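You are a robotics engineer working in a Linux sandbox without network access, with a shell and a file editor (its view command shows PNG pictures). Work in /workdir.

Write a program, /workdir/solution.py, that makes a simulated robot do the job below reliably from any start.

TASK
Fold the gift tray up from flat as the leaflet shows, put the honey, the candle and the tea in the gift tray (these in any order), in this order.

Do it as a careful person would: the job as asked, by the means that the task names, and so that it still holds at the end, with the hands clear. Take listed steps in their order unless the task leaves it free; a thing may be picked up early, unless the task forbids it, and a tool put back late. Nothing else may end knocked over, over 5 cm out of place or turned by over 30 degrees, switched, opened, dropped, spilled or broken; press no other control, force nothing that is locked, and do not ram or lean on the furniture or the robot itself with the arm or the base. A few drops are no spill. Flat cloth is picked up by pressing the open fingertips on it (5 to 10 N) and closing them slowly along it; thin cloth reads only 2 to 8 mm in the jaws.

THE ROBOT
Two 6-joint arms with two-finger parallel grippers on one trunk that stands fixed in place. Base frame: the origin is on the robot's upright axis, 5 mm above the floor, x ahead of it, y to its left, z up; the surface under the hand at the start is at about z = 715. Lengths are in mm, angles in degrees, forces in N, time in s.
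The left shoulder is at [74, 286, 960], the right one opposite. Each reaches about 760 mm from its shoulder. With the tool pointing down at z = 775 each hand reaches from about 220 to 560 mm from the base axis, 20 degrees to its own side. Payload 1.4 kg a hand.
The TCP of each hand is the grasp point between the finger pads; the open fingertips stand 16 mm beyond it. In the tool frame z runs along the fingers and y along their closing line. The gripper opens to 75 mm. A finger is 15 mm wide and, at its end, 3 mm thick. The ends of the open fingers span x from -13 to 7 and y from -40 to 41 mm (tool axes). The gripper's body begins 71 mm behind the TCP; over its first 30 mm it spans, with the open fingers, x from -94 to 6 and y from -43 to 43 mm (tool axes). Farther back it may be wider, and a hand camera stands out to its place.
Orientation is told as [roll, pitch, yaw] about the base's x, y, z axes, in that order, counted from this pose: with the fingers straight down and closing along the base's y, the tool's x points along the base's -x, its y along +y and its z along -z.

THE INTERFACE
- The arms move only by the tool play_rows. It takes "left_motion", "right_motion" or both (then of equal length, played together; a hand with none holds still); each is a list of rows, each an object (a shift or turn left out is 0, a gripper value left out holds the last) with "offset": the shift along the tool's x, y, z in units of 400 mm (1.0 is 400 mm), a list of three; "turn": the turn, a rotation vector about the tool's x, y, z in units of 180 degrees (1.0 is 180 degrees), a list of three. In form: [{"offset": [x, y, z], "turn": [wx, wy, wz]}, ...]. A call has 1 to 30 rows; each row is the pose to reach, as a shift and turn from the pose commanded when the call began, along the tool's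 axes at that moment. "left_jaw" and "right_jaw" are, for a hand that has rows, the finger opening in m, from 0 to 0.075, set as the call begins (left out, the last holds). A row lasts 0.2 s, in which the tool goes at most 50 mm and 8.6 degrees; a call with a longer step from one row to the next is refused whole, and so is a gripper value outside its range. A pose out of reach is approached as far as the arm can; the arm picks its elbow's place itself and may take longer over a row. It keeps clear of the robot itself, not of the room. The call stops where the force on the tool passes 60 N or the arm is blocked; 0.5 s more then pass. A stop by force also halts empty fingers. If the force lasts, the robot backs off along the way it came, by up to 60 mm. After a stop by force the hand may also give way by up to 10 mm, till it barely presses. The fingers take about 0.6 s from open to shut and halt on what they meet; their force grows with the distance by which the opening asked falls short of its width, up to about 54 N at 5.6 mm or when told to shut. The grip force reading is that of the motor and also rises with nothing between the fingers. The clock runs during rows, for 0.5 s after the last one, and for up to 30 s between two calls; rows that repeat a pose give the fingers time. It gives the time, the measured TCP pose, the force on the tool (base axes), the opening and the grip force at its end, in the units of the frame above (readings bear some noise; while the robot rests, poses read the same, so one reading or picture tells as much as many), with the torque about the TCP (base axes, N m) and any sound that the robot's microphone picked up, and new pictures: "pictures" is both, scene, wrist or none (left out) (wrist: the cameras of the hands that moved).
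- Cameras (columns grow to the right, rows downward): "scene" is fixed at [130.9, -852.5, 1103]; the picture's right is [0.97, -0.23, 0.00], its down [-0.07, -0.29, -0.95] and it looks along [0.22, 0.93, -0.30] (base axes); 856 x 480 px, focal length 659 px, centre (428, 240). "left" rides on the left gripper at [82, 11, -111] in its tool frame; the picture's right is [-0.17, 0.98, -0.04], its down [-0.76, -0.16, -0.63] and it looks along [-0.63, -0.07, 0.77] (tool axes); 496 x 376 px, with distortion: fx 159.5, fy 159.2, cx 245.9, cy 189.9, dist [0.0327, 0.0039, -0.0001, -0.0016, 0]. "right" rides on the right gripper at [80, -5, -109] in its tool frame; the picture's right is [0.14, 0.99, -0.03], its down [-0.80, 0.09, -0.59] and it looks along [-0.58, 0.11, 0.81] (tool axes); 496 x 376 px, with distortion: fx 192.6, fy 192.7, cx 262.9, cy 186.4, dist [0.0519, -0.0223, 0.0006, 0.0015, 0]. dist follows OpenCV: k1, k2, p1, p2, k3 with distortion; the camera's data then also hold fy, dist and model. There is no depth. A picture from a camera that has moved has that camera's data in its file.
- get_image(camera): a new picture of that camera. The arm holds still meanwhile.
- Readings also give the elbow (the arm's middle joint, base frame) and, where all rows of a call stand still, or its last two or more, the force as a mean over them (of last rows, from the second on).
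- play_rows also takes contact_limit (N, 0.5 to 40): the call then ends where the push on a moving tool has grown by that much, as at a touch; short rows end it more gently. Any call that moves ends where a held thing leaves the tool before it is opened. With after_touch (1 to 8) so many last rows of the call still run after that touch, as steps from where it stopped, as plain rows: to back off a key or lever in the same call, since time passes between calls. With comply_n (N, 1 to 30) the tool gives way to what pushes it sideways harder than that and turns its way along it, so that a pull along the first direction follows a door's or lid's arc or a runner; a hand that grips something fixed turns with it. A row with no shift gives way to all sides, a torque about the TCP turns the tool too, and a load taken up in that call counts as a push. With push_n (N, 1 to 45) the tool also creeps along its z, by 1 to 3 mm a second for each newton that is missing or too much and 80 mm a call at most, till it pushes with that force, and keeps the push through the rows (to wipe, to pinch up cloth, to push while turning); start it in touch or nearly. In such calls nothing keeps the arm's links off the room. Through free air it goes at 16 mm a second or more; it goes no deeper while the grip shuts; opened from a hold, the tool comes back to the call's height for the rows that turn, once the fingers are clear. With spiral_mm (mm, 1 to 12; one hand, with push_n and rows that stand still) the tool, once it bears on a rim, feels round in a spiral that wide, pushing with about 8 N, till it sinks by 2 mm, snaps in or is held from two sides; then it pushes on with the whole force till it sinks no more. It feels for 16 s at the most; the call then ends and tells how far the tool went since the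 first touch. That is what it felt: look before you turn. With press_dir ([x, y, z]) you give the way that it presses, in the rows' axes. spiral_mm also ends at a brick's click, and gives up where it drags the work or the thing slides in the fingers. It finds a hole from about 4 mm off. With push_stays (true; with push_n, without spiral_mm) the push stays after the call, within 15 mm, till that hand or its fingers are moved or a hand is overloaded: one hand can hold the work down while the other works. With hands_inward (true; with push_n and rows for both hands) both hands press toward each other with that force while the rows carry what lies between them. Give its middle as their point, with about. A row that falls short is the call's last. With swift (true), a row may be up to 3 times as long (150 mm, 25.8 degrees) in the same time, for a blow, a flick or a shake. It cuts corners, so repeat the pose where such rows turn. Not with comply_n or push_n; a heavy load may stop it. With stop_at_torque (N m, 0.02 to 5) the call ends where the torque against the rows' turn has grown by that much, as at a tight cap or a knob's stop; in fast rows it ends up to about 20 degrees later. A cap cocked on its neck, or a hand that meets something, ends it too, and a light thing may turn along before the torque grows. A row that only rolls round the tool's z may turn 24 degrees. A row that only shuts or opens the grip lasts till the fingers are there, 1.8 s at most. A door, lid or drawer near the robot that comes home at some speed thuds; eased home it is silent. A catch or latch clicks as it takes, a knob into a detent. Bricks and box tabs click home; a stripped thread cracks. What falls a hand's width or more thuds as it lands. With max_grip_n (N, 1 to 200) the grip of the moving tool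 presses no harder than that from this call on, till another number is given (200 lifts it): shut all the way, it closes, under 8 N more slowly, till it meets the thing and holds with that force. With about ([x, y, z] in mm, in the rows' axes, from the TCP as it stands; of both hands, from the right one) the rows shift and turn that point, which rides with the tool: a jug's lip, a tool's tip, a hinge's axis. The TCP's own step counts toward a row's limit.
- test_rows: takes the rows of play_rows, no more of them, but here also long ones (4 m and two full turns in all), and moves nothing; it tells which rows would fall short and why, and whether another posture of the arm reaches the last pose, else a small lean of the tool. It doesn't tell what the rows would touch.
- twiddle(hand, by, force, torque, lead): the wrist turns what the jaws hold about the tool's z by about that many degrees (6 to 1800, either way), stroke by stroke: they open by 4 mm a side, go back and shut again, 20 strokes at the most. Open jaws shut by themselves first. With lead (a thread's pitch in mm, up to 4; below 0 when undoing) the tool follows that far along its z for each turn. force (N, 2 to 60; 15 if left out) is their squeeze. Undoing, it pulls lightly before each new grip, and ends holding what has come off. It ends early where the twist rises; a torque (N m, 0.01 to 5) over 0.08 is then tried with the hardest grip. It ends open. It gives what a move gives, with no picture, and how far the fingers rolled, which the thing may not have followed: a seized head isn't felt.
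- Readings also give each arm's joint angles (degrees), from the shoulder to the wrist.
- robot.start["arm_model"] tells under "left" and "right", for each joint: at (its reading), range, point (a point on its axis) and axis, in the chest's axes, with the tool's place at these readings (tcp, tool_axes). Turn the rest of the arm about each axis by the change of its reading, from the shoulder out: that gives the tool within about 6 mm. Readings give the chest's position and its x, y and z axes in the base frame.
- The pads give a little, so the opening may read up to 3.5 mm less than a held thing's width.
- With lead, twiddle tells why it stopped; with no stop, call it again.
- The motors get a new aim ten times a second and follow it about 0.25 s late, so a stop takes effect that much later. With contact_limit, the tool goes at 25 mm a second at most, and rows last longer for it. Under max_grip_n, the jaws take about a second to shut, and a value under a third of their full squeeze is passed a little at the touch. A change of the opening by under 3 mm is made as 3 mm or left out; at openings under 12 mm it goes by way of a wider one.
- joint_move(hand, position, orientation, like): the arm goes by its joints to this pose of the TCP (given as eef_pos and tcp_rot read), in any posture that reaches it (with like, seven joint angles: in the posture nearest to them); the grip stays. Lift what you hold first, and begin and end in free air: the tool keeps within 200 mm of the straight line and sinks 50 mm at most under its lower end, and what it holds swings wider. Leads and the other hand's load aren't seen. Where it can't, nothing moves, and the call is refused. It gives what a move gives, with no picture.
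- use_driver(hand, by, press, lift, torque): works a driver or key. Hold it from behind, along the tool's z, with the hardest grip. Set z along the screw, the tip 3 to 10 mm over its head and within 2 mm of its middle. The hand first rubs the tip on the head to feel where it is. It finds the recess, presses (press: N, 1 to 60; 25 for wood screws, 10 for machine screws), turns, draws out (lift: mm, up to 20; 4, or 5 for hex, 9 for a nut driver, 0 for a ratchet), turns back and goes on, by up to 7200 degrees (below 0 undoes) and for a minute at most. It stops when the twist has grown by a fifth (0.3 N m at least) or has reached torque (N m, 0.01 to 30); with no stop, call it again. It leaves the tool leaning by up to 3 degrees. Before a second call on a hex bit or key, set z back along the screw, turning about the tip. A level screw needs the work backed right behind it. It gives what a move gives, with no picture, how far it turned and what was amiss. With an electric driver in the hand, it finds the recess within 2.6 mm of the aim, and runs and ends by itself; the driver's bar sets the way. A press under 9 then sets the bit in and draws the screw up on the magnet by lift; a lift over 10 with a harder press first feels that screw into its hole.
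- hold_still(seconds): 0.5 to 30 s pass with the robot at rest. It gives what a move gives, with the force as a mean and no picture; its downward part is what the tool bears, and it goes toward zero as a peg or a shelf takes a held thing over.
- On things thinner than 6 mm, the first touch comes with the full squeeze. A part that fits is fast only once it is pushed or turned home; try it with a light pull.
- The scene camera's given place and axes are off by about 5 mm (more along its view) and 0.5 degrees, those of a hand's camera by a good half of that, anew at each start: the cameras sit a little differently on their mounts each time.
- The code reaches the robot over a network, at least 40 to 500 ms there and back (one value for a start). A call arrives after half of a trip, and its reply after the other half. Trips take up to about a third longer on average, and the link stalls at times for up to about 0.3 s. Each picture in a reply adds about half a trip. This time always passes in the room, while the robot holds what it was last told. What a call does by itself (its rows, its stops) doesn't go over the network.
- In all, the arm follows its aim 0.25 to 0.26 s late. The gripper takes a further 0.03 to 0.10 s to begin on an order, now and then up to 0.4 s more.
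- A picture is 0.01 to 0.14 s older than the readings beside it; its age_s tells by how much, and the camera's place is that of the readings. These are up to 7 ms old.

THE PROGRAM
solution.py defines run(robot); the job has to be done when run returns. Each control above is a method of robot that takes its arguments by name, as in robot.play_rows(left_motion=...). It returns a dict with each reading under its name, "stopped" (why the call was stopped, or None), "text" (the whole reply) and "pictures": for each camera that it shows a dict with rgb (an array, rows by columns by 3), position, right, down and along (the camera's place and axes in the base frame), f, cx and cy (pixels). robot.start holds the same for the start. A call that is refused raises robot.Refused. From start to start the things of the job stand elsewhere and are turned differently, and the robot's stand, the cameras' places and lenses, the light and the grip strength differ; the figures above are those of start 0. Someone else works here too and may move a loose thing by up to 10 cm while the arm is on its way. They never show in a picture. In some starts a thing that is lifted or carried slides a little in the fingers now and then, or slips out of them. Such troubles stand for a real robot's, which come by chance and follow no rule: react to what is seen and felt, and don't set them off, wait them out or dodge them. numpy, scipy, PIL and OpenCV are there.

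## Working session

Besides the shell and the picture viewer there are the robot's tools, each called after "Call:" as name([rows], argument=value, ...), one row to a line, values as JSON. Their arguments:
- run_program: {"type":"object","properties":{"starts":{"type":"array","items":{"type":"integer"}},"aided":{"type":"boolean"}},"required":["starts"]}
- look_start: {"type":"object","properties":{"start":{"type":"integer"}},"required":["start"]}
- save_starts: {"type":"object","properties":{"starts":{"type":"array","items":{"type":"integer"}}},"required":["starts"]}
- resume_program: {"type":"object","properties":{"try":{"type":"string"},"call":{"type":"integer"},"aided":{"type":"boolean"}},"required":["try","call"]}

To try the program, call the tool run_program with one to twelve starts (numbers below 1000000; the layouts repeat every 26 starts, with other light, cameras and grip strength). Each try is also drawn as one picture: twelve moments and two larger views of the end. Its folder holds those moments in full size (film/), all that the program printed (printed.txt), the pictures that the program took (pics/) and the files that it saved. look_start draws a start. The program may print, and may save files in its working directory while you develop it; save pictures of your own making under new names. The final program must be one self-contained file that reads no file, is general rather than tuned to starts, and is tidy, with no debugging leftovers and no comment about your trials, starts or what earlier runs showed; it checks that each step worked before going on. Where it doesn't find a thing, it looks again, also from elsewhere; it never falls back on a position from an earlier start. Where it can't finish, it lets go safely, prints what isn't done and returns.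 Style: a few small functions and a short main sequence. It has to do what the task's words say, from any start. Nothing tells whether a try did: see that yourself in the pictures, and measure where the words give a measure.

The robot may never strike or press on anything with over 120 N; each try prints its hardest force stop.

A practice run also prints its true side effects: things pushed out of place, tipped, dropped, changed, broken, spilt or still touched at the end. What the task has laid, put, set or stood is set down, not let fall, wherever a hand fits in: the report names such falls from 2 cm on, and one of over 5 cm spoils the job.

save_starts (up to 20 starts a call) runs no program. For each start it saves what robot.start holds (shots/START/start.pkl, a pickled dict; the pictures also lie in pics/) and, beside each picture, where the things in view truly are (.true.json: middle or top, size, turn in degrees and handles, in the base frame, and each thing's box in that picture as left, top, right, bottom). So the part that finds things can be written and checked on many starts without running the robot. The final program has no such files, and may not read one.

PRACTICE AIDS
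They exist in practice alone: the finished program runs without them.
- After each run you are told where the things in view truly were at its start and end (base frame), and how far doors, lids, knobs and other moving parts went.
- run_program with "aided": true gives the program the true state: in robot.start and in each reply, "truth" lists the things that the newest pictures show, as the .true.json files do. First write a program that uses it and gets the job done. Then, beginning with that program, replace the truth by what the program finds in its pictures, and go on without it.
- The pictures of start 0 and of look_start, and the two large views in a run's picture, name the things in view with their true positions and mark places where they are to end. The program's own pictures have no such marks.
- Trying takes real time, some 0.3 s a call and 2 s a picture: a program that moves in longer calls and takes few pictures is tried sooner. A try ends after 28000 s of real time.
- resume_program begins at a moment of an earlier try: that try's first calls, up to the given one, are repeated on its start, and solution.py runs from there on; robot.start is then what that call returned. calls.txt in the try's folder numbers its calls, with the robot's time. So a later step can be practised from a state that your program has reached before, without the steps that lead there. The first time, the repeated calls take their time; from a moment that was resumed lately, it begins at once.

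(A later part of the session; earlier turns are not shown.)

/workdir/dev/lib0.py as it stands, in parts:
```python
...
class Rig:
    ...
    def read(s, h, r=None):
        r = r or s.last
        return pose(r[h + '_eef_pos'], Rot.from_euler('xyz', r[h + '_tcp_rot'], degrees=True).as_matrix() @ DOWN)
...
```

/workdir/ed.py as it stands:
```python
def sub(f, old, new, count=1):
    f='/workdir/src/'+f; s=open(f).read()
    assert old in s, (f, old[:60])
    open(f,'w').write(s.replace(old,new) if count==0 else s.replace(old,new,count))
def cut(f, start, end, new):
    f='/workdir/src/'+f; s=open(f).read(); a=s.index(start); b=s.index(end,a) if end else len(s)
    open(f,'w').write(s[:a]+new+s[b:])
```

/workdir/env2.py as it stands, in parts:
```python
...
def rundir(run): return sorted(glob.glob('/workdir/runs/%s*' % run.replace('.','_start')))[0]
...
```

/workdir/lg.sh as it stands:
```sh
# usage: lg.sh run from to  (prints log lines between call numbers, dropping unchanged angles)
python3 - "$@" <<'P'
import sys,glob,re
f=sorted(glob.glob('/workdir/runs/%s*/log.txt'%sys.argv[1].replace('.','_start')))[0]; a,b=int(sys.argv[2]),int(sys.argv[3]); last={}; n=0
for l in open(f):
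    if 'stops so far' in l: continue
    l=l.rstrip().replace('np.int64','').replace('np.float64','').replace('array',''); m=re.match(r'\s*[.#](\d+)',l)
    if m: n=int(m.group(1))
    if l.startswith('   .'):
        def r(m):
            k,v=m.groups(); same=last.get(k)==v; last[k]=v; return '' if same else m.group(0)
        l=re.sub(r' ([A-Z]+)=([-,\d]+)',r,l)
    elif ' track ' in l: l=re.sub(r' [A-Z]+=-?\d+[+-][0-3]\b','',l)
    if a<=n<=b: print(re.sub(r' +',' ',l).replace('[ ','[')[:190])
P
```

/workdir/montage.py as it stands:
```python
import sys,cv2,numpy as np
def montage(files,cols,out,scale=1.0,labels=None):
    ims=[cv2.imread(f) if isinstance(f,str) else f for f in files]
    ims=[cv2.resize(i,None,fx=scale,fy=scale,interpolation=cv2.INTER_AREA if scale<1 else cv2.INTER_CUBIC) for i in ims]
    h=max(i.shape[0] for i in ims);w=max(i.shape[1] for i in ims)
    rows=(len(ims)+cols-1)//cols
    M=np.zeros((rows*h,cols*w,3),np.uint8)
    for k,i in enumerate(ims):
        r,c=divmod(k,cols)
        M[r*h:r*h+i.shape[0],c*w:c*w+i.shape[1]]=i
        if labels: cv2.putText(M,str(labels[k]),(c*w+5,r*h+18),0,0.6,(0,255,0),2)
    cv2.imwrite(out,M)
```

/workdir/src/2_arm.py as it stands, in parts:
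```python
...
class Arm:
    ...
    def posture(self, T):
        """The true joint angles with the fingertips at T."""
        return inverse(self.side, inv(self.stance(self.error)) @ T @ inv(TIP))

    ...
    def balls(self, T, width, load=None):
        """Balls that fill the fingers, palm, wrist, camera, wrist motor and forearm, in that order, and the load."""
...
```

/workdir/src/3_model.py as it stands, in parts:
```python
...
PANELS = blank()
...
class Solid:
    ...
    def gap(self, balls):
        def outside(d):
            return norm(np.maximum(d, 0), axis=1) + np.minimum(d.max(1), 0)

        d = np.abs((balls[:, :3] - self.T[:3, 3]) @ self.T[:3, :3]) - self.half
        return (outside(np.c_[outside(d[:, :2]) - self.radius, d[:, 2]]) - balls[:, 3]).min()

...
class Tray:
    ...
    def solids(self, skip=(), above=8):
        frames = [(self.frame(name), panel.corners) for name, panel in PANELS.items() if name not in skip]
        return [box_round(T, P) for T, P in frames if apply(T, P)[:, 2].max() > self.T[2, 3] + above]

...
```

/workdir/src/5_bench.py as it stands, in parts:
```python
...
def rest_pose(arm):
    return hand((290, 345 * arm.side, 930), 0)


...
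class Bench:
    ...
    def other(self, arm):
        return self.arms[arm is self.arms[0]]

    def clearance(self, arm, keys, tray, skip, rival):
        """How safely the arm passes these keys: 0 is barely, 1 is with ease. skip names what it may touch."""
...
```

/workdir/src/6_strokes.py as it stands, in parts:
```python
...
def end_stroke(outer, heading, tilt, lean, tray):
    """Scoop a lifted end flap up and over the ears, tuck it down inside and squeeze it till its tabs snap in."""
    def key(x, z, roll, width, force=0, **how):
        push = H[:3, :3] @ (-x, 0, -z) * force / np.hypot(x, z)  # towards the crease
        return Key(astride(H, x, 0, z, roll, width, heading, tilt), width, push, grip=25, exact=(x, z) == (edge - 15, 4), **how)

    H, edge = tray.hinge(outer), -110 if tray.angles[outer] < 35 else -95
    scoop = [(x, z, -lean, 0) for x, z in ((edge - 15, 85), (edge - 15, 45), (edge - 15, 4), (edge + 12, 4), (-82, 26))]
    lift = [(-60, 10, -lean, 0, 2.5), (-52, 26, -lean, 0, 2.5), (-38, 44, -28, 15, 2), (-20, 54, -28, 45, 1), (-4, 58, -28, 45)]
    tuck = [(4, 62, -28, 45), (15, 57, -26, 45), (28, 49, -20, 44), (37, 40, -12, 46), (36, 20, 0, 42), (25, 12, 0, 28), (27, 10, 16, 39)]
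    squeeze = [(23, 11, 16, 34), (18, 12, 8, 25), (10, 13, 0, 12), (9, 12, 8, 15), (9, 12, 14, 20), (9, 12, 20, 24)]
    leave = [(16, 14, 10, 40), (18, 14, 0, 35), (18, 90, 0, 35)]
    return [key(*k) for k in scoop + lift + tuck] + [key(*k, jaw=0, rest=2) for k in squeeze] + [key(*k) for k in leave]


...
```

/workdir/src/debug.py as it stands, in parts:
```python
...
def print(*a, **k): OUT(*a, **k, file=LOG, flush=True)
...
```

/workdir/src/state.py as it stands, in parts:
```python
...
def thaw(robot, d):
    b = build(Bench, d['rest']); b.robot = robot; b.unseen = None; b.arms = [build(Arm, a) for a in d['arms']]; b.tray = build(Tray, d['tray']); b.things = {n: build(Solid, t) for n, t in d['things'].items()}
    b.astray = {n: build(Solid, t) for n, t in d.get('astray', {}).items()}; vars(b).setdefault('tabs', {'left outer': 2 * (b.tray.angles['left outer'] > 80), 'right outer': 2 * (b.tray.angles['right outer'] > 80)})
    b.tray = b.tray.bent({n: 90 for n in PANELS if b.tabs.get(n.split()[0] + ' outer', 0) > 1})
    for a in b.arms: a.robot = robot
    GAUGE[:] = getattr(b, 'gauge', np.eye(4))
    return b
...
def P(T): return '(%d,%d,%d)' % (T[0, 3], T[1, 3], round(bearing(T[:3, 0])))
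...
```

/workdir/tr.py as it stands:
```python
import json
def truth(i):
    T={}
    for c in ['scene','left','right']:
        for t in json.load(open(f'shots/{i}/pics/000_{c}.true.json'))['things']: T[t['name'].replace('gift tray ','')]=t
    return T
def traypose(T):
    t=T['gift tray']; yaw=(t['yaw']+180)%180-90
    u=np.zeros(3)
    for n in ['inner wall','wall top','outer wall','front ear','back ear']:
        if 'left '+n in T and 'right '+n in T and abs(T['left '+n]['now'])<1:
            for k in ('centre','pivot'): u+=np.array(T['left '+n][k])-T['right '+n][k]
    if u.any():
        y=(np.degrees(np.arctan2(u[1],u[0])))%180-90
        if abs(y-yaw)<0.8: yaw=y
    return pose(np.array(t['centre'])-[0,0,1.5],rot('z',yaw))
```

```bash
cd /workdir && cat > le.sh <<'E'
sh lg.sh "$@" | grep -E "[LR][OTI]=|PLAN|TEXT|BAD|Trying|Done|END" | grep -v track | sed -E 's/ g [0-9.]+//; s/ \([-0-9,]+\)//; s/ w ([0-9]+)\.[0-9]/ w\1/; s/ err / /; s/_stroke//g; s/ [lr] \[/ [/' | cut -c1-130
E
sh le.sh 064.4 314 400; sh le.sh 064.0 300 900 | head -120
```

```text
#314 t667 PLAN 1.0 r hold [] + 1.0 l nudge ['left outer', 0, 90, 0, 8]
 .336 [3 160 64] [3 -6 -10] F [4 1 0] w0 LO=7 LT=69 LI=13
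 .337 [1 169 99] [1 1 1] F [0 0 -2] w0 LT=34 LI=1
#339 t709 PLAN 0.6 r hold [] + 0.7 l end ['left outer', 90, 10, 42]
 .361 [-5 186 26] [-5 0 -3] F [2 1 -2] w0 LO=3 LT=40 LI=3
 .362 [-5 162 12] [-5 -2 0] F [0 3 2] w0 LO=4 LT=55 LI=6
 .363 [-5 159 22] [-5 3 -6] F [3 5 -2] w0 LO=13 LT=50 LI=3
 .364 [-5 156 37] [-5 8 -6] F [2 4 -1] w14 LO=34 LT=48
 .365 [-6 156 42] [-6 13 -4] F [1 5 1] w44 LO=50 LT=52
 .366 [-6 133 50] [-6 5 0] F [0 3 1] w44 LFE=86 LBE=85 LO=75 LT=48
 .367 [-6 124 52] [-6 5 -2] F [0 2 -1] w44 LFE=88 LBE=88 LO=84 LT=41
 .368 [-6 116 50] [-5 7 1] F [-3 3 4] w44 LFE=105 LBE=98 LO=92 LT=45
 .369 [-6 112 52] [-6 16 8] F [1 8 9] w44 BW=76 LFE=124 LBE=103 LO=93 LT=56
 .370 [-6 112 54] [-6 23 16] F [-1 8 10] w46 BW=77 LFE=132 LBE=108 LO=94 LT=64
 .371 [-6 110 58] [-6 21 35] F [-1 7 18] w40 BW=78 LFE=134 LBE=110 LT=67
 .372 [-6 105 56] [-6 13 41] F [5 4 25] w30 BW=79 LFE=131 LBE=111 LT=70
 .373 [-5 108 62] [-5 13 44] F [0 3 18] w37 LFE=124 LO=93 LT=74
 .374 [-5 107 58] [-5 10 40] F [2 -1 14] w10 BW=80 LFE=88 LBE=96 LO=82 LT=82
 .375 [-5 141 32] [-5 43 16] F [4 5 5] w0 LFE=84 LBE=78 LO=26 LT=113
 .376 [-5 145 24] [-5 45 9] F [5 7 4] w0 LO=16 LT=118
 .377 [-6 141 29] [-6 40 13] F [-1 10 6] w0 LFE=85 LBE=88 LO=23
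 .378 [-6 139 33] [-6 36 16] F [-2 9 6] w0 LFE=90 LBE=93 LO=27 LT=117
 .379 [-6 137 36] [-6 32 18] F [-2 7 6] w0 LFE=91 LBE=94 LO=32 LT=115
 .380 [-4 158 40] [-4 51 20] F [5 6 5] w38 LFE=86 LBE=89 LO=27 LT=118
 .381 [-5 159 31] [-5 56 15] F [4 7 6] w33 LFE=84 LBE=87 LO=21 LT=120 LI=1
 .382 [1 108 91] [1 5 -2] F [1 0 -1] w35 LBE=83 LO=45 LT=70
 .383 [0 83 128] [0 0 -2] F [4 -1 0] w0 LI=2
#384 t777 PLAN 0.6 r hold [] + 0.8 l end ['left outer', 90, 10, 42]
 .397 [-4 145 39] [-4 -3 -4] F [3 1 -3] w15 LO=56
 .398 [-4 146 39] [-4 2 -7] F [1 1 -4] w44 BW=79 LFE=86 LBE=85 LO=71 LT=69
 .399 [-4 132 42] [-4 4 -8] F [-1 2 -3] w44 LFE=89 LBE=93 LO=87 LT=68
 .400 [-3 129 44] [-3 9 -10] F [1 3 -4] w44 LFE=93 LBE=98 LO=90 LT=64
#308 t671 PLAN 1.0 r hold [] + 1.0 l nudge ['left outer', 0, 90, 0, 8]
 .330 [-1 162 61] [-1 -4 -12] F [2 1 0] w0 LO=4 LT=68 LI=12
 .331 [1 169 98] [1 0 -1] F [0 -1 -1] w0 LT=33
#333 t717 PLAN 1.0 l grip ['front wall', 0, -90, 0]
#351 t784 PLAN 0.4 r hold [] + 1.0 l end ['left outer', 90, -20, 35]
 .371 [-3 187 27] [-3 1 -2] F [1 1 -2] w0 LT=42 LI=2
 .372 [-1 164 15] [-1 0 2] F [1 3 3] w0 LO=1 LT=61 LI=7
 .373 [0 162 24] [0 5 -5] F [3 5 -2] w0 LO=9 LT=57 LI=5
 .374 [0 156 39] [0 8 -5] F [-1 3 -1] w14 LO=28 LT=63 LI=6
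 .375 [-1 153 43] [-1 9 -4] F [-1 4 0] w44 LO=45 LT=70
 .376 [-1 131 50] [-1 3 0] F [-2 2 0] w44 LBE=85 LO=68 LT=67 LI=5
 .377 [-1 123 54] [-1 3 -1] F [0 3 -2] w44 LFE=88 LBE=87 LO=79 LT=53 LI=3
 .378 [-1 111 53] [-1 2 3] F [-4 3 2] w44 LFE=90 LBE=91 LO=90 LT=50
 .379 [-2 107 49] [-2 11 5] F [-5 7 7] w44 LFE=99 LBE=95 LT=74 LI=5
 .380 [-1 105 50] [-1 16 12] F [-5 9 11] w44 BW=83 LFE=107 LBE=97 LO=91 LT=82 LI=9
 .381 [3 102 53] [3 14 30] F [-7 8 20] w40 LFE=108 LT=83 LI=12
 .382 [6 98 51] [6 5 35] F [-5 4 24] w27 BW=84 LFE=105 LT=85 LI=14
 .383 [10 100 56] [10 5 38] F [-5 4 17] w38 BW=85 LFE=99 LBE=96 LO=90 LT=89 LI=16
 .384 [13 94 52] [13 -2 33] F [-1 -1 9] w16 BW=86 LFE=91 LBE=89 LT=99 LI=12
 .385 [14 92 52] [14 -6 35] F [-2 -2 14] w0 LFE=89 LO=88 LT=98 LI=7
 .386 [15 91 52] [15 -9 35] F [-3 2 15] w0 LFE=90 LBE=90 LO=90 LT=99
 .387 [18 90 51] [18 -11 34] F [-5 2 16] w0 LT=100
 .390 [18 108 54] [18 1 33] F [-1 0 12] w39 LT=99 LI=12
 .391 [18 104 50] [18 1 33] F [-1 2 15] w34 LT=100 LI=11
 .392 [4 106 92] [4 3 -1] F [0 1 -2] w34 LFE=87 LBE=86 LO=64 LT=65 LI=4
 .393 [-2 85 127] [-2 3 -3] F [-5 4 0] w0 LO=51 LT=58 LI=3
#394 t858 PLAN 0.6 r hold [] + 1.0 l end ['left outer', 90, -20, 28]
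 .405 [-3 145 37] [-3 -3 -7] F [1 1 -3] w15 LO=53
 .406 [-4 146 37] [-3 2 -9] F [0 1 -3] w44 LBE=86 LO=68
 .407 [-2 134 43] [-2 5 -8] F [-1 1 -2] w44 LFE=88 LBE=88 LO=82
 .408 [-1 126 48] [-1 6 -7] F [0 1 -3] w44 LFE=89 LBE=89 LO=86
 .409 [-2 120 46] [-2 10 -4] F [-4 4 4] w44 LFE=90 LBE=90 LO=90 LT=68
 .410 [0 118 47] [0 21 2] F [-4 9 10] w44 LFE=91 LBE=91 LT=87
 .411 [3 116 50] [3 26 11] F [-6 10 12] w44 LFE=95 LBE=94 LT=93
 .412 [11 110 53] [11 22 30] F [-6 8 18] w40 LT=96
 .413 [15 105 51] [15 13 36] F [-4 5 22] w27 LFE=93 LBE=92 LT=98
 .414 [20 106 57] [20 11 38] F [-4 4 16] w38 LBE=91 LT=99 LI=7
 .415 [22 100 55] [22 4 36] F [0 -1 11] w16 LFE=90 LBE=89 LO=89 LT=98
 .416 [23 97 53] [23 -1 36] F [1 1 12] w0 LFE=89 LO=85 LT=96 LI=5
 .417 [24 97 53] [24 -2 36] F [-2 1 13] w0 LT=97 LI=3
 .418 [26 95 52] [26 -7 35] F [-5 2 14] w0 LO=86 LI=4
 .419 [26 96 52] [27 -8 34] F [-5 2 12] w0 LT=96
 .421 [25 111 55] [25 4 35] F [0 -1 11] w39 LFE=90 LBE=90 LO=90 LT=99 LI=6
 .423 [6 108 90] [6 5 -3] F [1 1 -2] w34 LFE=87 LBE=86 LO=65 LT=65 LI=4
 .424 [-1 84 128] [-1 2 -2] F [-7 3 0] w0 LO=51 LT=58 LI=3
#425 t911 PLAN 1.0 l grip ['front wall', 0, -90, 0]
#443 t952 PLAN 0.8 r hold [] + -0.0 l end ['left outer', 90, -10, 28]
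Trying again to close the left end: there is no room for the hands
#443 t952 PLAN 1.0 r grip ['front wall', 0, 90, 0]
#459 t1018 PLAN 0.3 r hold [] + 0.4 l end ['left outer', 90, -20, 42]
 .468 [31 -54 8] [31 1 4] F [-6 1 43] w0 FW=92 LFE=88 RFE=82 RBE=79 RO=1
Trying again to close the left end: the tray has moved
#477 t1061 PLAN 1.0 l grip ['front wall', 0, -90, 0]
#492 t1121 PLAN 0.8 r hold [] + 0.0 l end ['left outer', 90, -10, 28]
 .515 [0 146 39] [0 -3 -4] F [0 0 -1] w15 LO=55
 .516 [0 146 40] [0 3 -6] F [0 1 -2] w44 LFE=88 LBE=85 LO=69
 .517 [0 133 44] [0 5 -6] F [1 2 -2] w44 LFE=89 LBE=88 LO=84
 .518 [1 125 48] [1 5 -6] F [0 2 -3] w44 LBE=89 LO=88 LT=57
 .519 [1 119 47] [1 10 -2] F [-4 8 6] w44 LFE=95 LBE=92 LO=90 LT=64
 .520 [1 118 49] [1 21 5] F [-3 10 11] w44 LFE=100 LBE=93 LT=70
 .521 [1 117 52] [1 28 14] F [-5 10 13] w44 BW=83 LFE=102 LBE=94 LO=91 LT=75
 .522 [2 115 55] [2 26 33] F [-5 9 20] w40 LFE=101 LO=90 LT=81
 .523 [2 109 53] [2 17 38] F [-3 5 24] w27 BW=84 LFE=98 LT=85 LI=4
 .524 [3 112 59] [3 17 41] F [-5 4 20] w37 BW=85 LFE=97 LT=90
 .525 [4 106 55] [4 10 37] F [0 -1 12] w7 LFE=89 LBE=88 LO=85 LT=93 LI=3
 .526 [4 108 53] [4 10 37] F [0 0 17] w0 LFE=88 LBE=87 LO=78 LT=96 LI=2
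 .527 [4 105 52] [4 6 37] F [-1 2 17] w0 LBE=90 LO=80 LI=1
 .528 [4 97 52] [4 -4 37] F [-5 1 19] w0 LFE=90 LBE=104 LO=90 LT=91
 .529 [4 108 52] [4 4 35] F [-5 1 17] w0 LFE=88 LBE=87 LO=78 LT=97
 .530 [4 121 49] [4 16 30] F [-1 4 10] w0 LFE=87 LBE=85 LO=60 LT=103
 .531 [4 161 39] [4 54 19] F [3 7 6] w38 LBE=79 LO=27 LT=115 LI=3
 .532 [4 164 25] [4 61 8] F [3 7 4] w34 LO=15 LT=122 LI=2
 .533 [4 107 91] [4 4 -2] F [1 1 -2] w35 LBE=82 LO=42 LT=67
 .534 [-2 83 128] [-2 0 -2] F [-4 2 0] w0 LI=3
#535 t1195 PLAN 0.6 r hold [] + 0.4 l end ['left outer', 90, -10, 28]
 .548 [-2 146 38] [-2 -2 -5] F [1 1 -2] w15 LO=44
 .549 [-3 146 39] [-3 3 -7] F [-1 1 -2] w45 LBE=84 LO=59 LT=68
 .550 [-2 130 45] [-2 3 -5] F [0 2 -1] w44 LFE=88 LBE=87 LO=73
 .551 [-2 124 48] [-2 4 -6] F [0 1 -2] w44 LO=76
 .552 [-2 111 47] [-2 2 -3] F [-3 3 3] w44 LFE=89 LBE=89 LO=88 LT=71
 .553 [-2 100 43] [-2 4 0] F [-4 4 3] w44 LFE=90 LBE=90 LO=90 LT=91 LI=5
 .554 [0 92 41] [0 3 3] F [-4 4 5] w44 LT=95 LI=11
 .555 [2 86 29] [2 -2 7] F [-4 2 6] w41 LBE=89 LT=98 LI=31
 .556 [4 90 19] [4 -3 5] F [0 -1 6] w27 LFE=89 LT=99 LI=50
 .557 [4 89 16] [4 -6 -2] F [-3 2 0] w39 LI=51
 .558 [6 97 18] [6 0 0] F [3 -2 0] w25 LFE=90 LBE=90 LT=75 LI=92
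 .559 [6 99 19] [6 1 3] F [1 0 2] w11 LT=70 LI=109
 .560 [6 98 20] [6 -1 4] F [3 -2 1] w8 LFE=89 LT=60 LI=119
 .561 [8 98 18] [8 -4 3] F [-2 5 3] w10 LFE=90 LT=69 LI=110
#562 TEXT heard: click, click
 .562 [7 100 18] [7 -4 1] F [-4 6 2] w13 LT=80 LI=99
 .563 [7 101 18] [7 -4 0] F [-2 6 2] w16 LT=93 LI=86
 .564 [2 109 17] [2 2 -3] F [3 -3 -2] w40 LFE=89 LBE=89 LO=89
#568 t1249 PLAN 1.0 l hold [] + 1.0 r nudge ['right outer', 0, -90, 10, 8]
 .589 [-3 -165 66] [-3 2 -9] F [3 -1 -1] w0 RO=10 RT=58 RI=13
 .590 [-1 -168 99] [-1 1 -1] F [0 1 -2] w0 RT=27
#592 t1295 PLAN 1.0 l grip ['front wall', 0, -90, 0]
#610 t1360 PLAN 1.0 l hold [] + 0.4 r end ['right outer', -90, -10, 42]
 .628 [-3 -188 28] [-3 -2 -1] F [1 -2 -1] w0 RO=4 RT=38 RI=3
 .629 [-1 -163 13] [-1 1 1] F [-1 -3 2] w0 RO=7 RT=50 RI=7
 .630 [-1 -159 23] [-1 -3 -5] F [0 -2 -2] w0 RO=16 RT=46 RI=5
 .631 [-2 -156 37] [-2 -7 -6] F [1 -3 -2] w14 RFE=85 RBE=83 RO=34 RT=44 RI=3
 .632 [-3 -156 41] [-3 -12 -5] F [1 -3 1] w44 RFE=86 RBE=85 RO=49 RT=45
 .633 [-4 -137 49] [-3 -9 -1] F [-2 -4 4] w44 RFE=88 RBE=87 RO=69 RT=41
 .634 [-4 -128 51] [-4 -8 -2] F [-3 -3 1] w44 RBE=88 RO=79 RT=35 RI=2
 .635 [-4 -115 51] [-4 -6 1] F [-1 -4 3] w44 RFE=90 RBE=90 RO=90 RT=40
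 .636 [-4 -111 50] [-4 -15 6] F [-2 -8 7] w44 RT=63 RI=4
 .637 [-5 -110 49] [-5 -21 11] F [-1 -9 8] w44 RT=92
 .638 [-5 -109 51] [-5 -20 29] F [0 -8 14] w40 RT=99
 .639 [-4 -104 49] [-4 -11 35] F [4 -2 20] w27 RT=100 RI=6
 .640 [-5 -107 56] [-5 -12 38] F [0 -5 15] w38 RI=7
 .641 [-4 -99 53] [-4 -3 35] F [3 3 10] w17 RFE=89 RBE=89 RT=99 RI=6
 .642 [-3 -95 51] [-3 2 35] F [3 3 12] w0 RO=87 RT=98 RI=3
 .643 [-4 -95 51] [-4 5 36] F [2 0 13] w0 RI=2
 .644 [-5 -95 51] [-5 7 35] F [0 -3 15] w0 RT=99
 .645 [-5 -95 51] [-5 9 34] F [0 0 15] w0 RI=3
 .646 [-5 -95 51] [-5 10 33] F [-1 -1 12] w0 RT=98 RI=4
 .647 [-5 -110 54] [-5 -4 34] F [3 2 12] w39 RFE=90 RBE=90 RO=90 RT=99 RI=5
 .649 [-2 -107 93] [-2 -4 0] F [1 0 -1] w35 RFE=88 RBE=87 RO=66 RT=64 RI=1
 .650 [-1 -82 129] [-1 0 -1] F [1 0 -1] w0 RFE=86 RBE=86 RT=58
```

```bash
cd /workdir && python3 - <<'E'
from ed import *
cut('6_strokes.py','    lift = [(-60','    squeeze =','''    lift = [(-60, 12, -lean, 0, 2.5), (-52, 28, -lean, 0, 2.5), (-38, 48, -28, 15, 1.5), (-24, 63, -28, 45), (-10, 75, -28, 45)]
    tuck = [(8, 78, -28, 45), (24, 70, -24, 45), (33, 56, -20, 45), (37, 40, -12, 46), (36, 20, 0, 42), (25, 12, 0, 28), (27, 10, 16, 39)]
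''')
E
cat > e2.py <<'E'
exec(open('env2.py').read())
for arg in sys.argv[1:]:
  run,n,end=arg.split(':'); name=end+' outer'
  d,_,T=pickle.load(open(rundir(run)+'/s%s.pkl'%n,'rb')); b=thaw(None,d); arm=b.arms['right' in name]; o=b.other(arm)
  print(arg,P(b.tray.T),{k:P(t.T) for k,t in b.things.items()},b.things['leaflet'].half)
  for heading,tilt,lean in product((90*arm.side,),(-20,0,20),(42,28)):
        keys=end_stroke(name,heading,tilt,lean,b.tray); r=[]
        for k in keys:
            b.why=[9,-5]; c=b.clearance(arm,[k],b.tray,[n for n in PANELS if arm.name in n],o.balls(rest_pose(o),0)); r.append((c,int(np.argmin(b.why))))
        i=min(range(len(r)),key=lambda i:r[i][0]); k=keys[i]; B=arm.balls(k.T,k.width)
        what=(['-','joint','trunk','table','rival']+list(b.things)+['panel'])[r[i][1]]
        ball=int(np.argmin([b.things[what].gap(x[None]) for x in B])) if what in b.things else int(np.argmin([min(s.gap(x[None]) for s in b.tray.solids([n for n in PANELS if arm.name in n])) for x in B])) if what=='panel' else arm.posture(k.T)
        print('  ',heading,tilt,lean,'%.1f'%r[i][0],'key',i,what,ball)
E
python3 e2.py 064.0:333:left 064.0:443:left 064.0:592:right 064.2:328:left 064.4:339:left
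```

```text
064.0:333:left (382,-1,2) {'leaflet': '(581,126,12)', 'tea': '(390,-327,17)', 'candle': '(447,-265,81)', 'honey': '(370,307,15)'} [ 10. 215. 150.]
   90 -20 42 -1.1 key 2 honey 34
   90 -20 28 -0.3 key 2 honey 37
   90 0 42 -1.5 key 2 honey 37
   90 0 28 -0.2 key 2 honey 37
   90 20 42 -5.1 key 22 joint [30.1 79.4 37.6 91.  95.1 36.4]
   90 20 28 -5.1 key 22 joint [30.1 79.4 37.6 91.  95.1 36.4]
064.0:443:left (380,-51,-12) {'leaflet': '(581,126,12)', 'tea': '(390,-327,17)', 'candle': '(447,-265,81)', 'honey': '(370,307,15)'} [ 10. 215. 150.]
   90 -20 42 0.1 key 2 leaflet 28
   90 -20 28 1.0 key 0 - [  7.9  26.9 114.1  19.   62.3   6.3]
   90 0 42 -2.8 key 2 leaflet 44
   90 0 28 -1.0 key 2 leaflet 28
   90 20 42 -6.8 key 25 joint [ 31.4  81.4  13.8 104.2  83.1  18.4]
   90 20 28 -6.8 key 25 joint [ 31.4  81.4  13.8 104.2  83.1  18.4]
064.0:592:right (383,-8,-9) {'leaflet': '(581,126,12)', 'tea': '(390,-327,17)', 'candle': '(447,-265,81)', 'honey': '(370,307,15)'} [ 10. 215. 150.]
   -90 -20 42 -1.9 key 3 candle 27
   -90 -20 28 -1.7 key 2 candle 12
   -90 0 42 -2.1 key 2 tea 29
   -90 0 28 -0.9 key 2 tea 29
   -90 20 42 -0.9 key 2 tea 26
   -90 20 28 0.1 key 2 tea 29
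064.2:328:left (384,0,1) {'leaflet': '(636,35,6)', 'tea': '(330,-297,89)', 'candle': '(512,-301,2)', 'honey': '(435,292,4)'} [ 10. 215. 150.]
   90 -20 42 -0.1 key 3 honey 28
   90 -20 28 0.6 key 2 honey 10
   90 0 42 -1.4 key 3 honey 31
   90 0 28 -0.3 key 2 honey 11
   90 20 42 -5.5 key 22 joint [29.9 79.9 35.5 93.  95.  35.6]
   90 20 28 -5.5 key 22 joint [29.9 79.9 35.5 93.  95.  35.6]
064.4:339:left (359,50,-1) {'leaflet': '(674,-26,-12)', 'tea': '(297,-290,-164)', 'candle': '(412,-279,83)', 'honey': '(504,387,86)'} [ 10. 215. 150.]
   90 -20 42 1.0 key 0 - [-20.4  22.6 127.4  22.9  44.5 -10.7]
   90 -20 28 1.0 key 0 - [-13.6  14.8 131.1  19.4  58.9  -5.4]
   90 0 42 1.0 key 0 - [-16.1  38.3 102.7  54.   50.  -22.5]
   90 0 28 1.0 key 0 - [-10.5  31.2 107.3  47.8  62.4 -13. ]
   90 20 42 -0.7 key 2 honey 44
   90 20 28 0.6 key 16 panel 23
```

```bash
cd /workdir && grep -n "held thing" runs/064_start0/log.txt | cut -c1-60; sh le.sh 064.0 668 760 | head -50; sh lg.sh 064.0 735 900 | grep -E "PLAN|STEP|refit|found|[HCT]=" | cut -c1-130
```

```text
718:#672 TEXT stopped in row 2 (right hand): the held thing 
720:Trying again to close the right end: stopped in row 2 (r
721:#673 TEXT stopped (right hand): the held thing left the 
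 .668 [-2 -113 48] [-2 -4 -1] F [-2 -3 1] w44 RFE=90 RBE=90 RO=90 RT=65
 .669 [-3 -100 45] [-3 -4 1] F [-3 -4 3] w44 RT=88 RI=4
 .670 [-3 -87 41] [-3 2 3] F [-2 -3 2] w45 RT=95 RI=6
 .671 [-3 -87 32] [-3 1 10] F [-2 -3 5] w41 RT=100 RI=21
#672 TEXT stopped in row 2 (right hand): the held thing left the tool; the commanded pose is now the measured one
 .672 [-3 -95 25] [0 0 0] F [0 0 1] w26 RT=99 RI=47
Trying again to close the right end: stopped in row 2 (right hand): the held thing left the tool; the commanded pose is now the me
#673 TEXT stopped (right hand): the held thing left the tool; the commanded pose is now the measured one
 .674 [-3 -95 25] [0 0 0] F [1 1 2] w42 RFE=89 RBE=89 RO=88 RT=98 RI=38
 .676 [-4 -95 110] [-1 0 0] F [1 0 -2] w42 RBE=86 RO=51 RT=58 RI=23
#683 t1485 PLAN 1.0 l grip ['front wall', 0, -90, 0]
#699 t1536 PLAN 0.1 l hold [] + 0.2 r end ['right outer', -90, 0, 42]
Trying again to close the right end: the left hand is held up above the place where it is to press
#715 t1565 PLAN 1.0 l grip ['front wall', 0, -90, 0]
#729 t1613 PLAN 0.4 l hold [] + 1.0 r end ['right outer', -90, 0, 28]
 .750 [-1 -145 40] [-1 3 -2] F [0 -1 -1] w15 RFE=87 RO=55
 .751 [-2 -145 42] [-2 -1 -3] F [0 0 -1] w45 RFE=88 RBE=87 RO=67
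 .752 [-3 -130 47] [-3 -2 -2] F [-4 -3 0] w44 RBE=88 RO=78
 .754 [-2 -108 50] [-2 1 2] F [-3 -3 2] w45 RFE=89 RO=82 RT=62
 .755 [-2 -94 46] [-2 2 3] F [-3 -2 2] w45 RBE=89 RO=89 RT=70 RI=24
 .756 [-1 -86 41] [-1 3 4] F [-3 -2 1] w45 RO=88 RT=78 RI=27
 .757 [-1 -86 26] [-1 2 5] F [-3 -3 2] w42 RO=90 RT=94 RI=33
 .758 [1 -94 21] [1 -2 7] F [1 0 5] w28 RFE=90 RBE=90 RT=99 RI=48
 .759 [0 -96 15] [0 -1 -2] F [-4 -5 1] w39 RI=53
 .760 [0 -105 18] [0 -9 1] F [2 0 0] w19 RT=68 RI=109
#739 track (387,60,-2) d[0.3 2.5 0. ] 0.5 tilt0 LT=93-4 RT=58-27 RI=23+30
 .754 r [-2 -108 50] err [-2 1 2] F [-3 -3 2] w 45.1 g 0.0 (387,60,-2) RFE=89 RO=82 RT=62
 .755 r [-2 -94 46] err [-2 2 3] F [-3 -2 2] w 45.1 g 0.0 (387,60,-2) RBE=89 RO=89 RT=70 RI=24
 .756 r [-1 -86 41] err [-1 3 4] F [-3 -2 1] w 45.1 g 0.1 (387,60,-2) RO=88 RT=78 RI=27
 .757 r [-1 -86 26] err [-1 2 5] F [-3 -3 2] w 42.0 g 0.0 (387,60,-2) RO=90 RT=94 RI=33
 .758 r [1 -94 21] err [1 -2 7] F [1 0 5] w 28.2 g 1.5 (387,60,-2) RFE=90 RBE=90 RT=99 RI=48
 .760 r [0 -105 18] err [0 -9 1] F [2 0 0] w 19.7 g 5.6 (387,60,-2) RT=68 RI=109
 .761 r [1 -103 19] err [1 -5 4] F [3 0 0] w 11.7 g 26.5 (387,60,-2) RT=59 RI=119
 .763 r [4 -103 18] err [4 -1 3] F [-3 -7 2] w 10.9 g 27.7 (389,60,-1) RT=69 RI=110
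 .764 r [5 -104 19] err [5 0 3] F [-3 -8 1] w 13.9 g 28.7 (389,61,0) RT=80 RI=100
 .765 r [6 -104 22] err [6 1 4] F [-5 -9 2] w 16.8 g 29.0 (390,61,0) RT=91 RI=89
 .766 r [2 -106 20] err [2 1 1] F [3 2 -2] w 40.0 g 0.1 (390,61,0) RFE=89 RBE=89 RO=89 RT=89
#770 track (390,61,0) d[-0.9 0.6 0.6] 0.8 tilt0 LI=86+4 RFE=89-4 RBE=89-7 RT=89-90 RI=89+23
#770 t1677 STEP pack
 .771 r [-104 -411 206] err [0 -2 -2] F [3 1 1] w 0.0 g 41.5 (390,61,0) H=-9,245,-2,0 C=49,-332,-1,0 T=-5,-391,-1,0
#775 refit True honey (377,306,10) d[-5.4 4.6 2.5] size[0. 0. 3.] r-0.5 yaw0 tilt0
 .780 l [-14 252 25] err [1 0 0] F [0 0 -1] w 45.4 g 21.3 (390,60,0) H=-9,244,-2,0
 .781 l [-17 253 103] err [-2 0 -3] F [0 0 -4] w 45.4 g 21.1 (390,60,0) H=-11,244,76,1
 .782 l [-28 58 100] err [-2 0 -4] F [-3 2 -1] w 45.4 g 20.9 (390,60,0) H=-22,53,73,0
 .784 l [-28 58 99] err [-3 0 -4] F [3 -2 -1] w 45.4 g 21.2 (390,60,0) H=-24,53,72,1 C=55,-331,-1,0 T=2,-390,-1,0
 .785 l [-30 59 41] err [-4 0 -4] F [0 0 0] w 45.4 g 20.8 (390,60,0) H=-25,53,15,1
 .786 l [-28 57 44] err [-2 -1 -1] F [0 1 -3] w 45.4 g 21.3 (390,60,0) H=-23,51,16,0
 .787 l [-26 60 44] err [-1 1 -1] F [0 1 -1] w 45.4 g 20.7 (390,60,0) H=-23,52,16,0
 .789 l [-28 60 28] err [-3 1 1] F [-1 1 6] w 45.4 g 20.9 (391,60,0) H=-26,54,1,0
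 .790 l [-29 60 25] err [-3 2 -2] F [-1 1 1] w 60.4 g 0.0 (389,61,0) H=-27,54,1,0
#794 refit True honey (360,115,24) d[-2.8 2.7 3. ] size[0. 0. 3.] r-0.5 yaw0 tilt0
#794 t1727 STEP pack
 .795 l [-96 279 205] err [-2 1 -2] F [3 0 1] w 0.0 g 41.5 (389,61,0) H=-27,51,1,0 C=51,-335,-2,0 T=-2,-393,-2,0
#797 refit True candle (443,-270,9) d[2.9 0.8 -2.1] size[0. 0. -5.2] r1.6 yaw0 tilt0
 .803 r [54 -336 106] err [0 1 -2] F [-1 0 -2] w 41.7 g 13.1 (389,61,0) C=51,-335,75,0
 .804 r [-29 -60 104] err [-3 -2 -3] F [-3 -4 -1] w 41.7 g 13.4 (389,61,0) C=-26,-59,72,0
 .806 r [-27 -60 102] err [-1 -2 -5] F [4 4 -1] w 41.7 g 13.1 (389,61,0) H=-27,54,0,0 C=-27,-57,70,1 T=0,-390,-2,0
 .807 r [-27 -59 43] err [-1 -1 -4] F [-1 0 1] w 41.7 g 12.9 (389,61,0) C=-27,-57,13,1
 .808 r [-28 -59 43] err [-2 -1 -5] F [1 1 -2] w 41.7 g 13.1 (389,61,0) C=-27,-58,11,1
 .809 r [-27 -61 43] err [-1 -3 -4] F [1 1 -2] w 41.7 g 13.2 (389,61,0) C=-27,-59,11,1
 .810 r [-27 -58 50] err [-1 0 2] F [1 1 -2] w 41.7 g 13.5 (389,61,0) C=-25,-57,17,0
 .811 r [-29 -58 32] err [-2 0 3] F [0 1 4] w 41.7 g 12.9 (389,61,0) C=-27,-59,1,0
#816 refit True honey (360,115,24) d[-0.8 -2.1 3. ] size[0. 0. 3.] r-0.5 yaw0 tilt0
#816 refit True candle (360,2,-29) d[-0.3 -2.2 -0.4] size[0. 0. -5.2] r1.6 yaw0 tilt0
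#816 t1771 STEP pack
 .817 r [-5 -393 117] err [0 -1 -1] F [3 0 -1] w 73.8 g 0.0 (389,61,0) H=-28,56,0,0 C=-29,-57,1,0 T=-3,-388,-2,0
#818 refit True tea (390,-329,49) d[1.5 -2.4 0.1] size[1.9 1. -0.9] r0.0 yaw0 tilt0
 .824 r [-4 -392 33] err [0 1 0] F [2 0 0] w 37.6 g 3.0 (389,61,0) T=-4,-388,-2,0
 .825 r [-4 -391 116] err [0 1 3] F [1 0 -2] w 37.6 g 3.7 (389,61,0) T=-2,-387,81,0
 .826 r [19 1 109] err [-3 -1 -4] F [-4 -5 0] w 37.6 g 3.4 (389,61,0) T=24,-5,72,1
 .828 r [19 2 111] err [-3 0 -3] F [-6 -4 0] w 37.6 g 3.9 (389,61,0) H=-25,54,1,0 C=-28,-59,1,0 T=24,-4,73,1
 .829 r [19 3 49] err [-3 0 -5] F [0 0 2] w 37.6 g 3.6 (389,61,0) T=24,-4,12,1
 .830 r [22 0 49] err [-1 -3 -5] F [3 3 -2] w 37.6 g 3.3 (389,61,0) T=24,-5,10,1
 .831 r [20 1 51] err [-2 -2 -3] F [1 0 -2] w 37.6 g 3.3 (389,61,0) T=25,-6,13,1
 .832 r [21 2 54] err [-2 0 0] F [0 0 -2] w 37.6 g 3.7 (389,61,0) T=25,-5,16,1
 .833 r [20 3 38] err [-2 0 2] F [-1 -1 7] w 37.6 g 3.5 (389,62,0) H=-24,55,1,0 C=-28,-57,1,0 T=24,-4,1,0
#838 refit True honey (361,116,24) d[-4.7 0.6 3. ] size[0. 0. 3.] r-0.5 yaw0 tilt0
#838 refit True candle (360,4,-29) d[-2.1 -0.7 -0.4] size[0. 0. -5.2] r1.6 yaw0 tilt0
#838 refit True tea (411,58,-59) d[4.3 3.7 1.2] size[1.9 1. -0.9] r0.0 yaw2 tilt0
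 .839 r [-102 -412 205] err [0 -2 -1] F [3 0 1] w 0.0 g 40.1 (389,62,0) H=-25,54,0,0 C=-28,-58,0,0 T=24,-5,0,0
```

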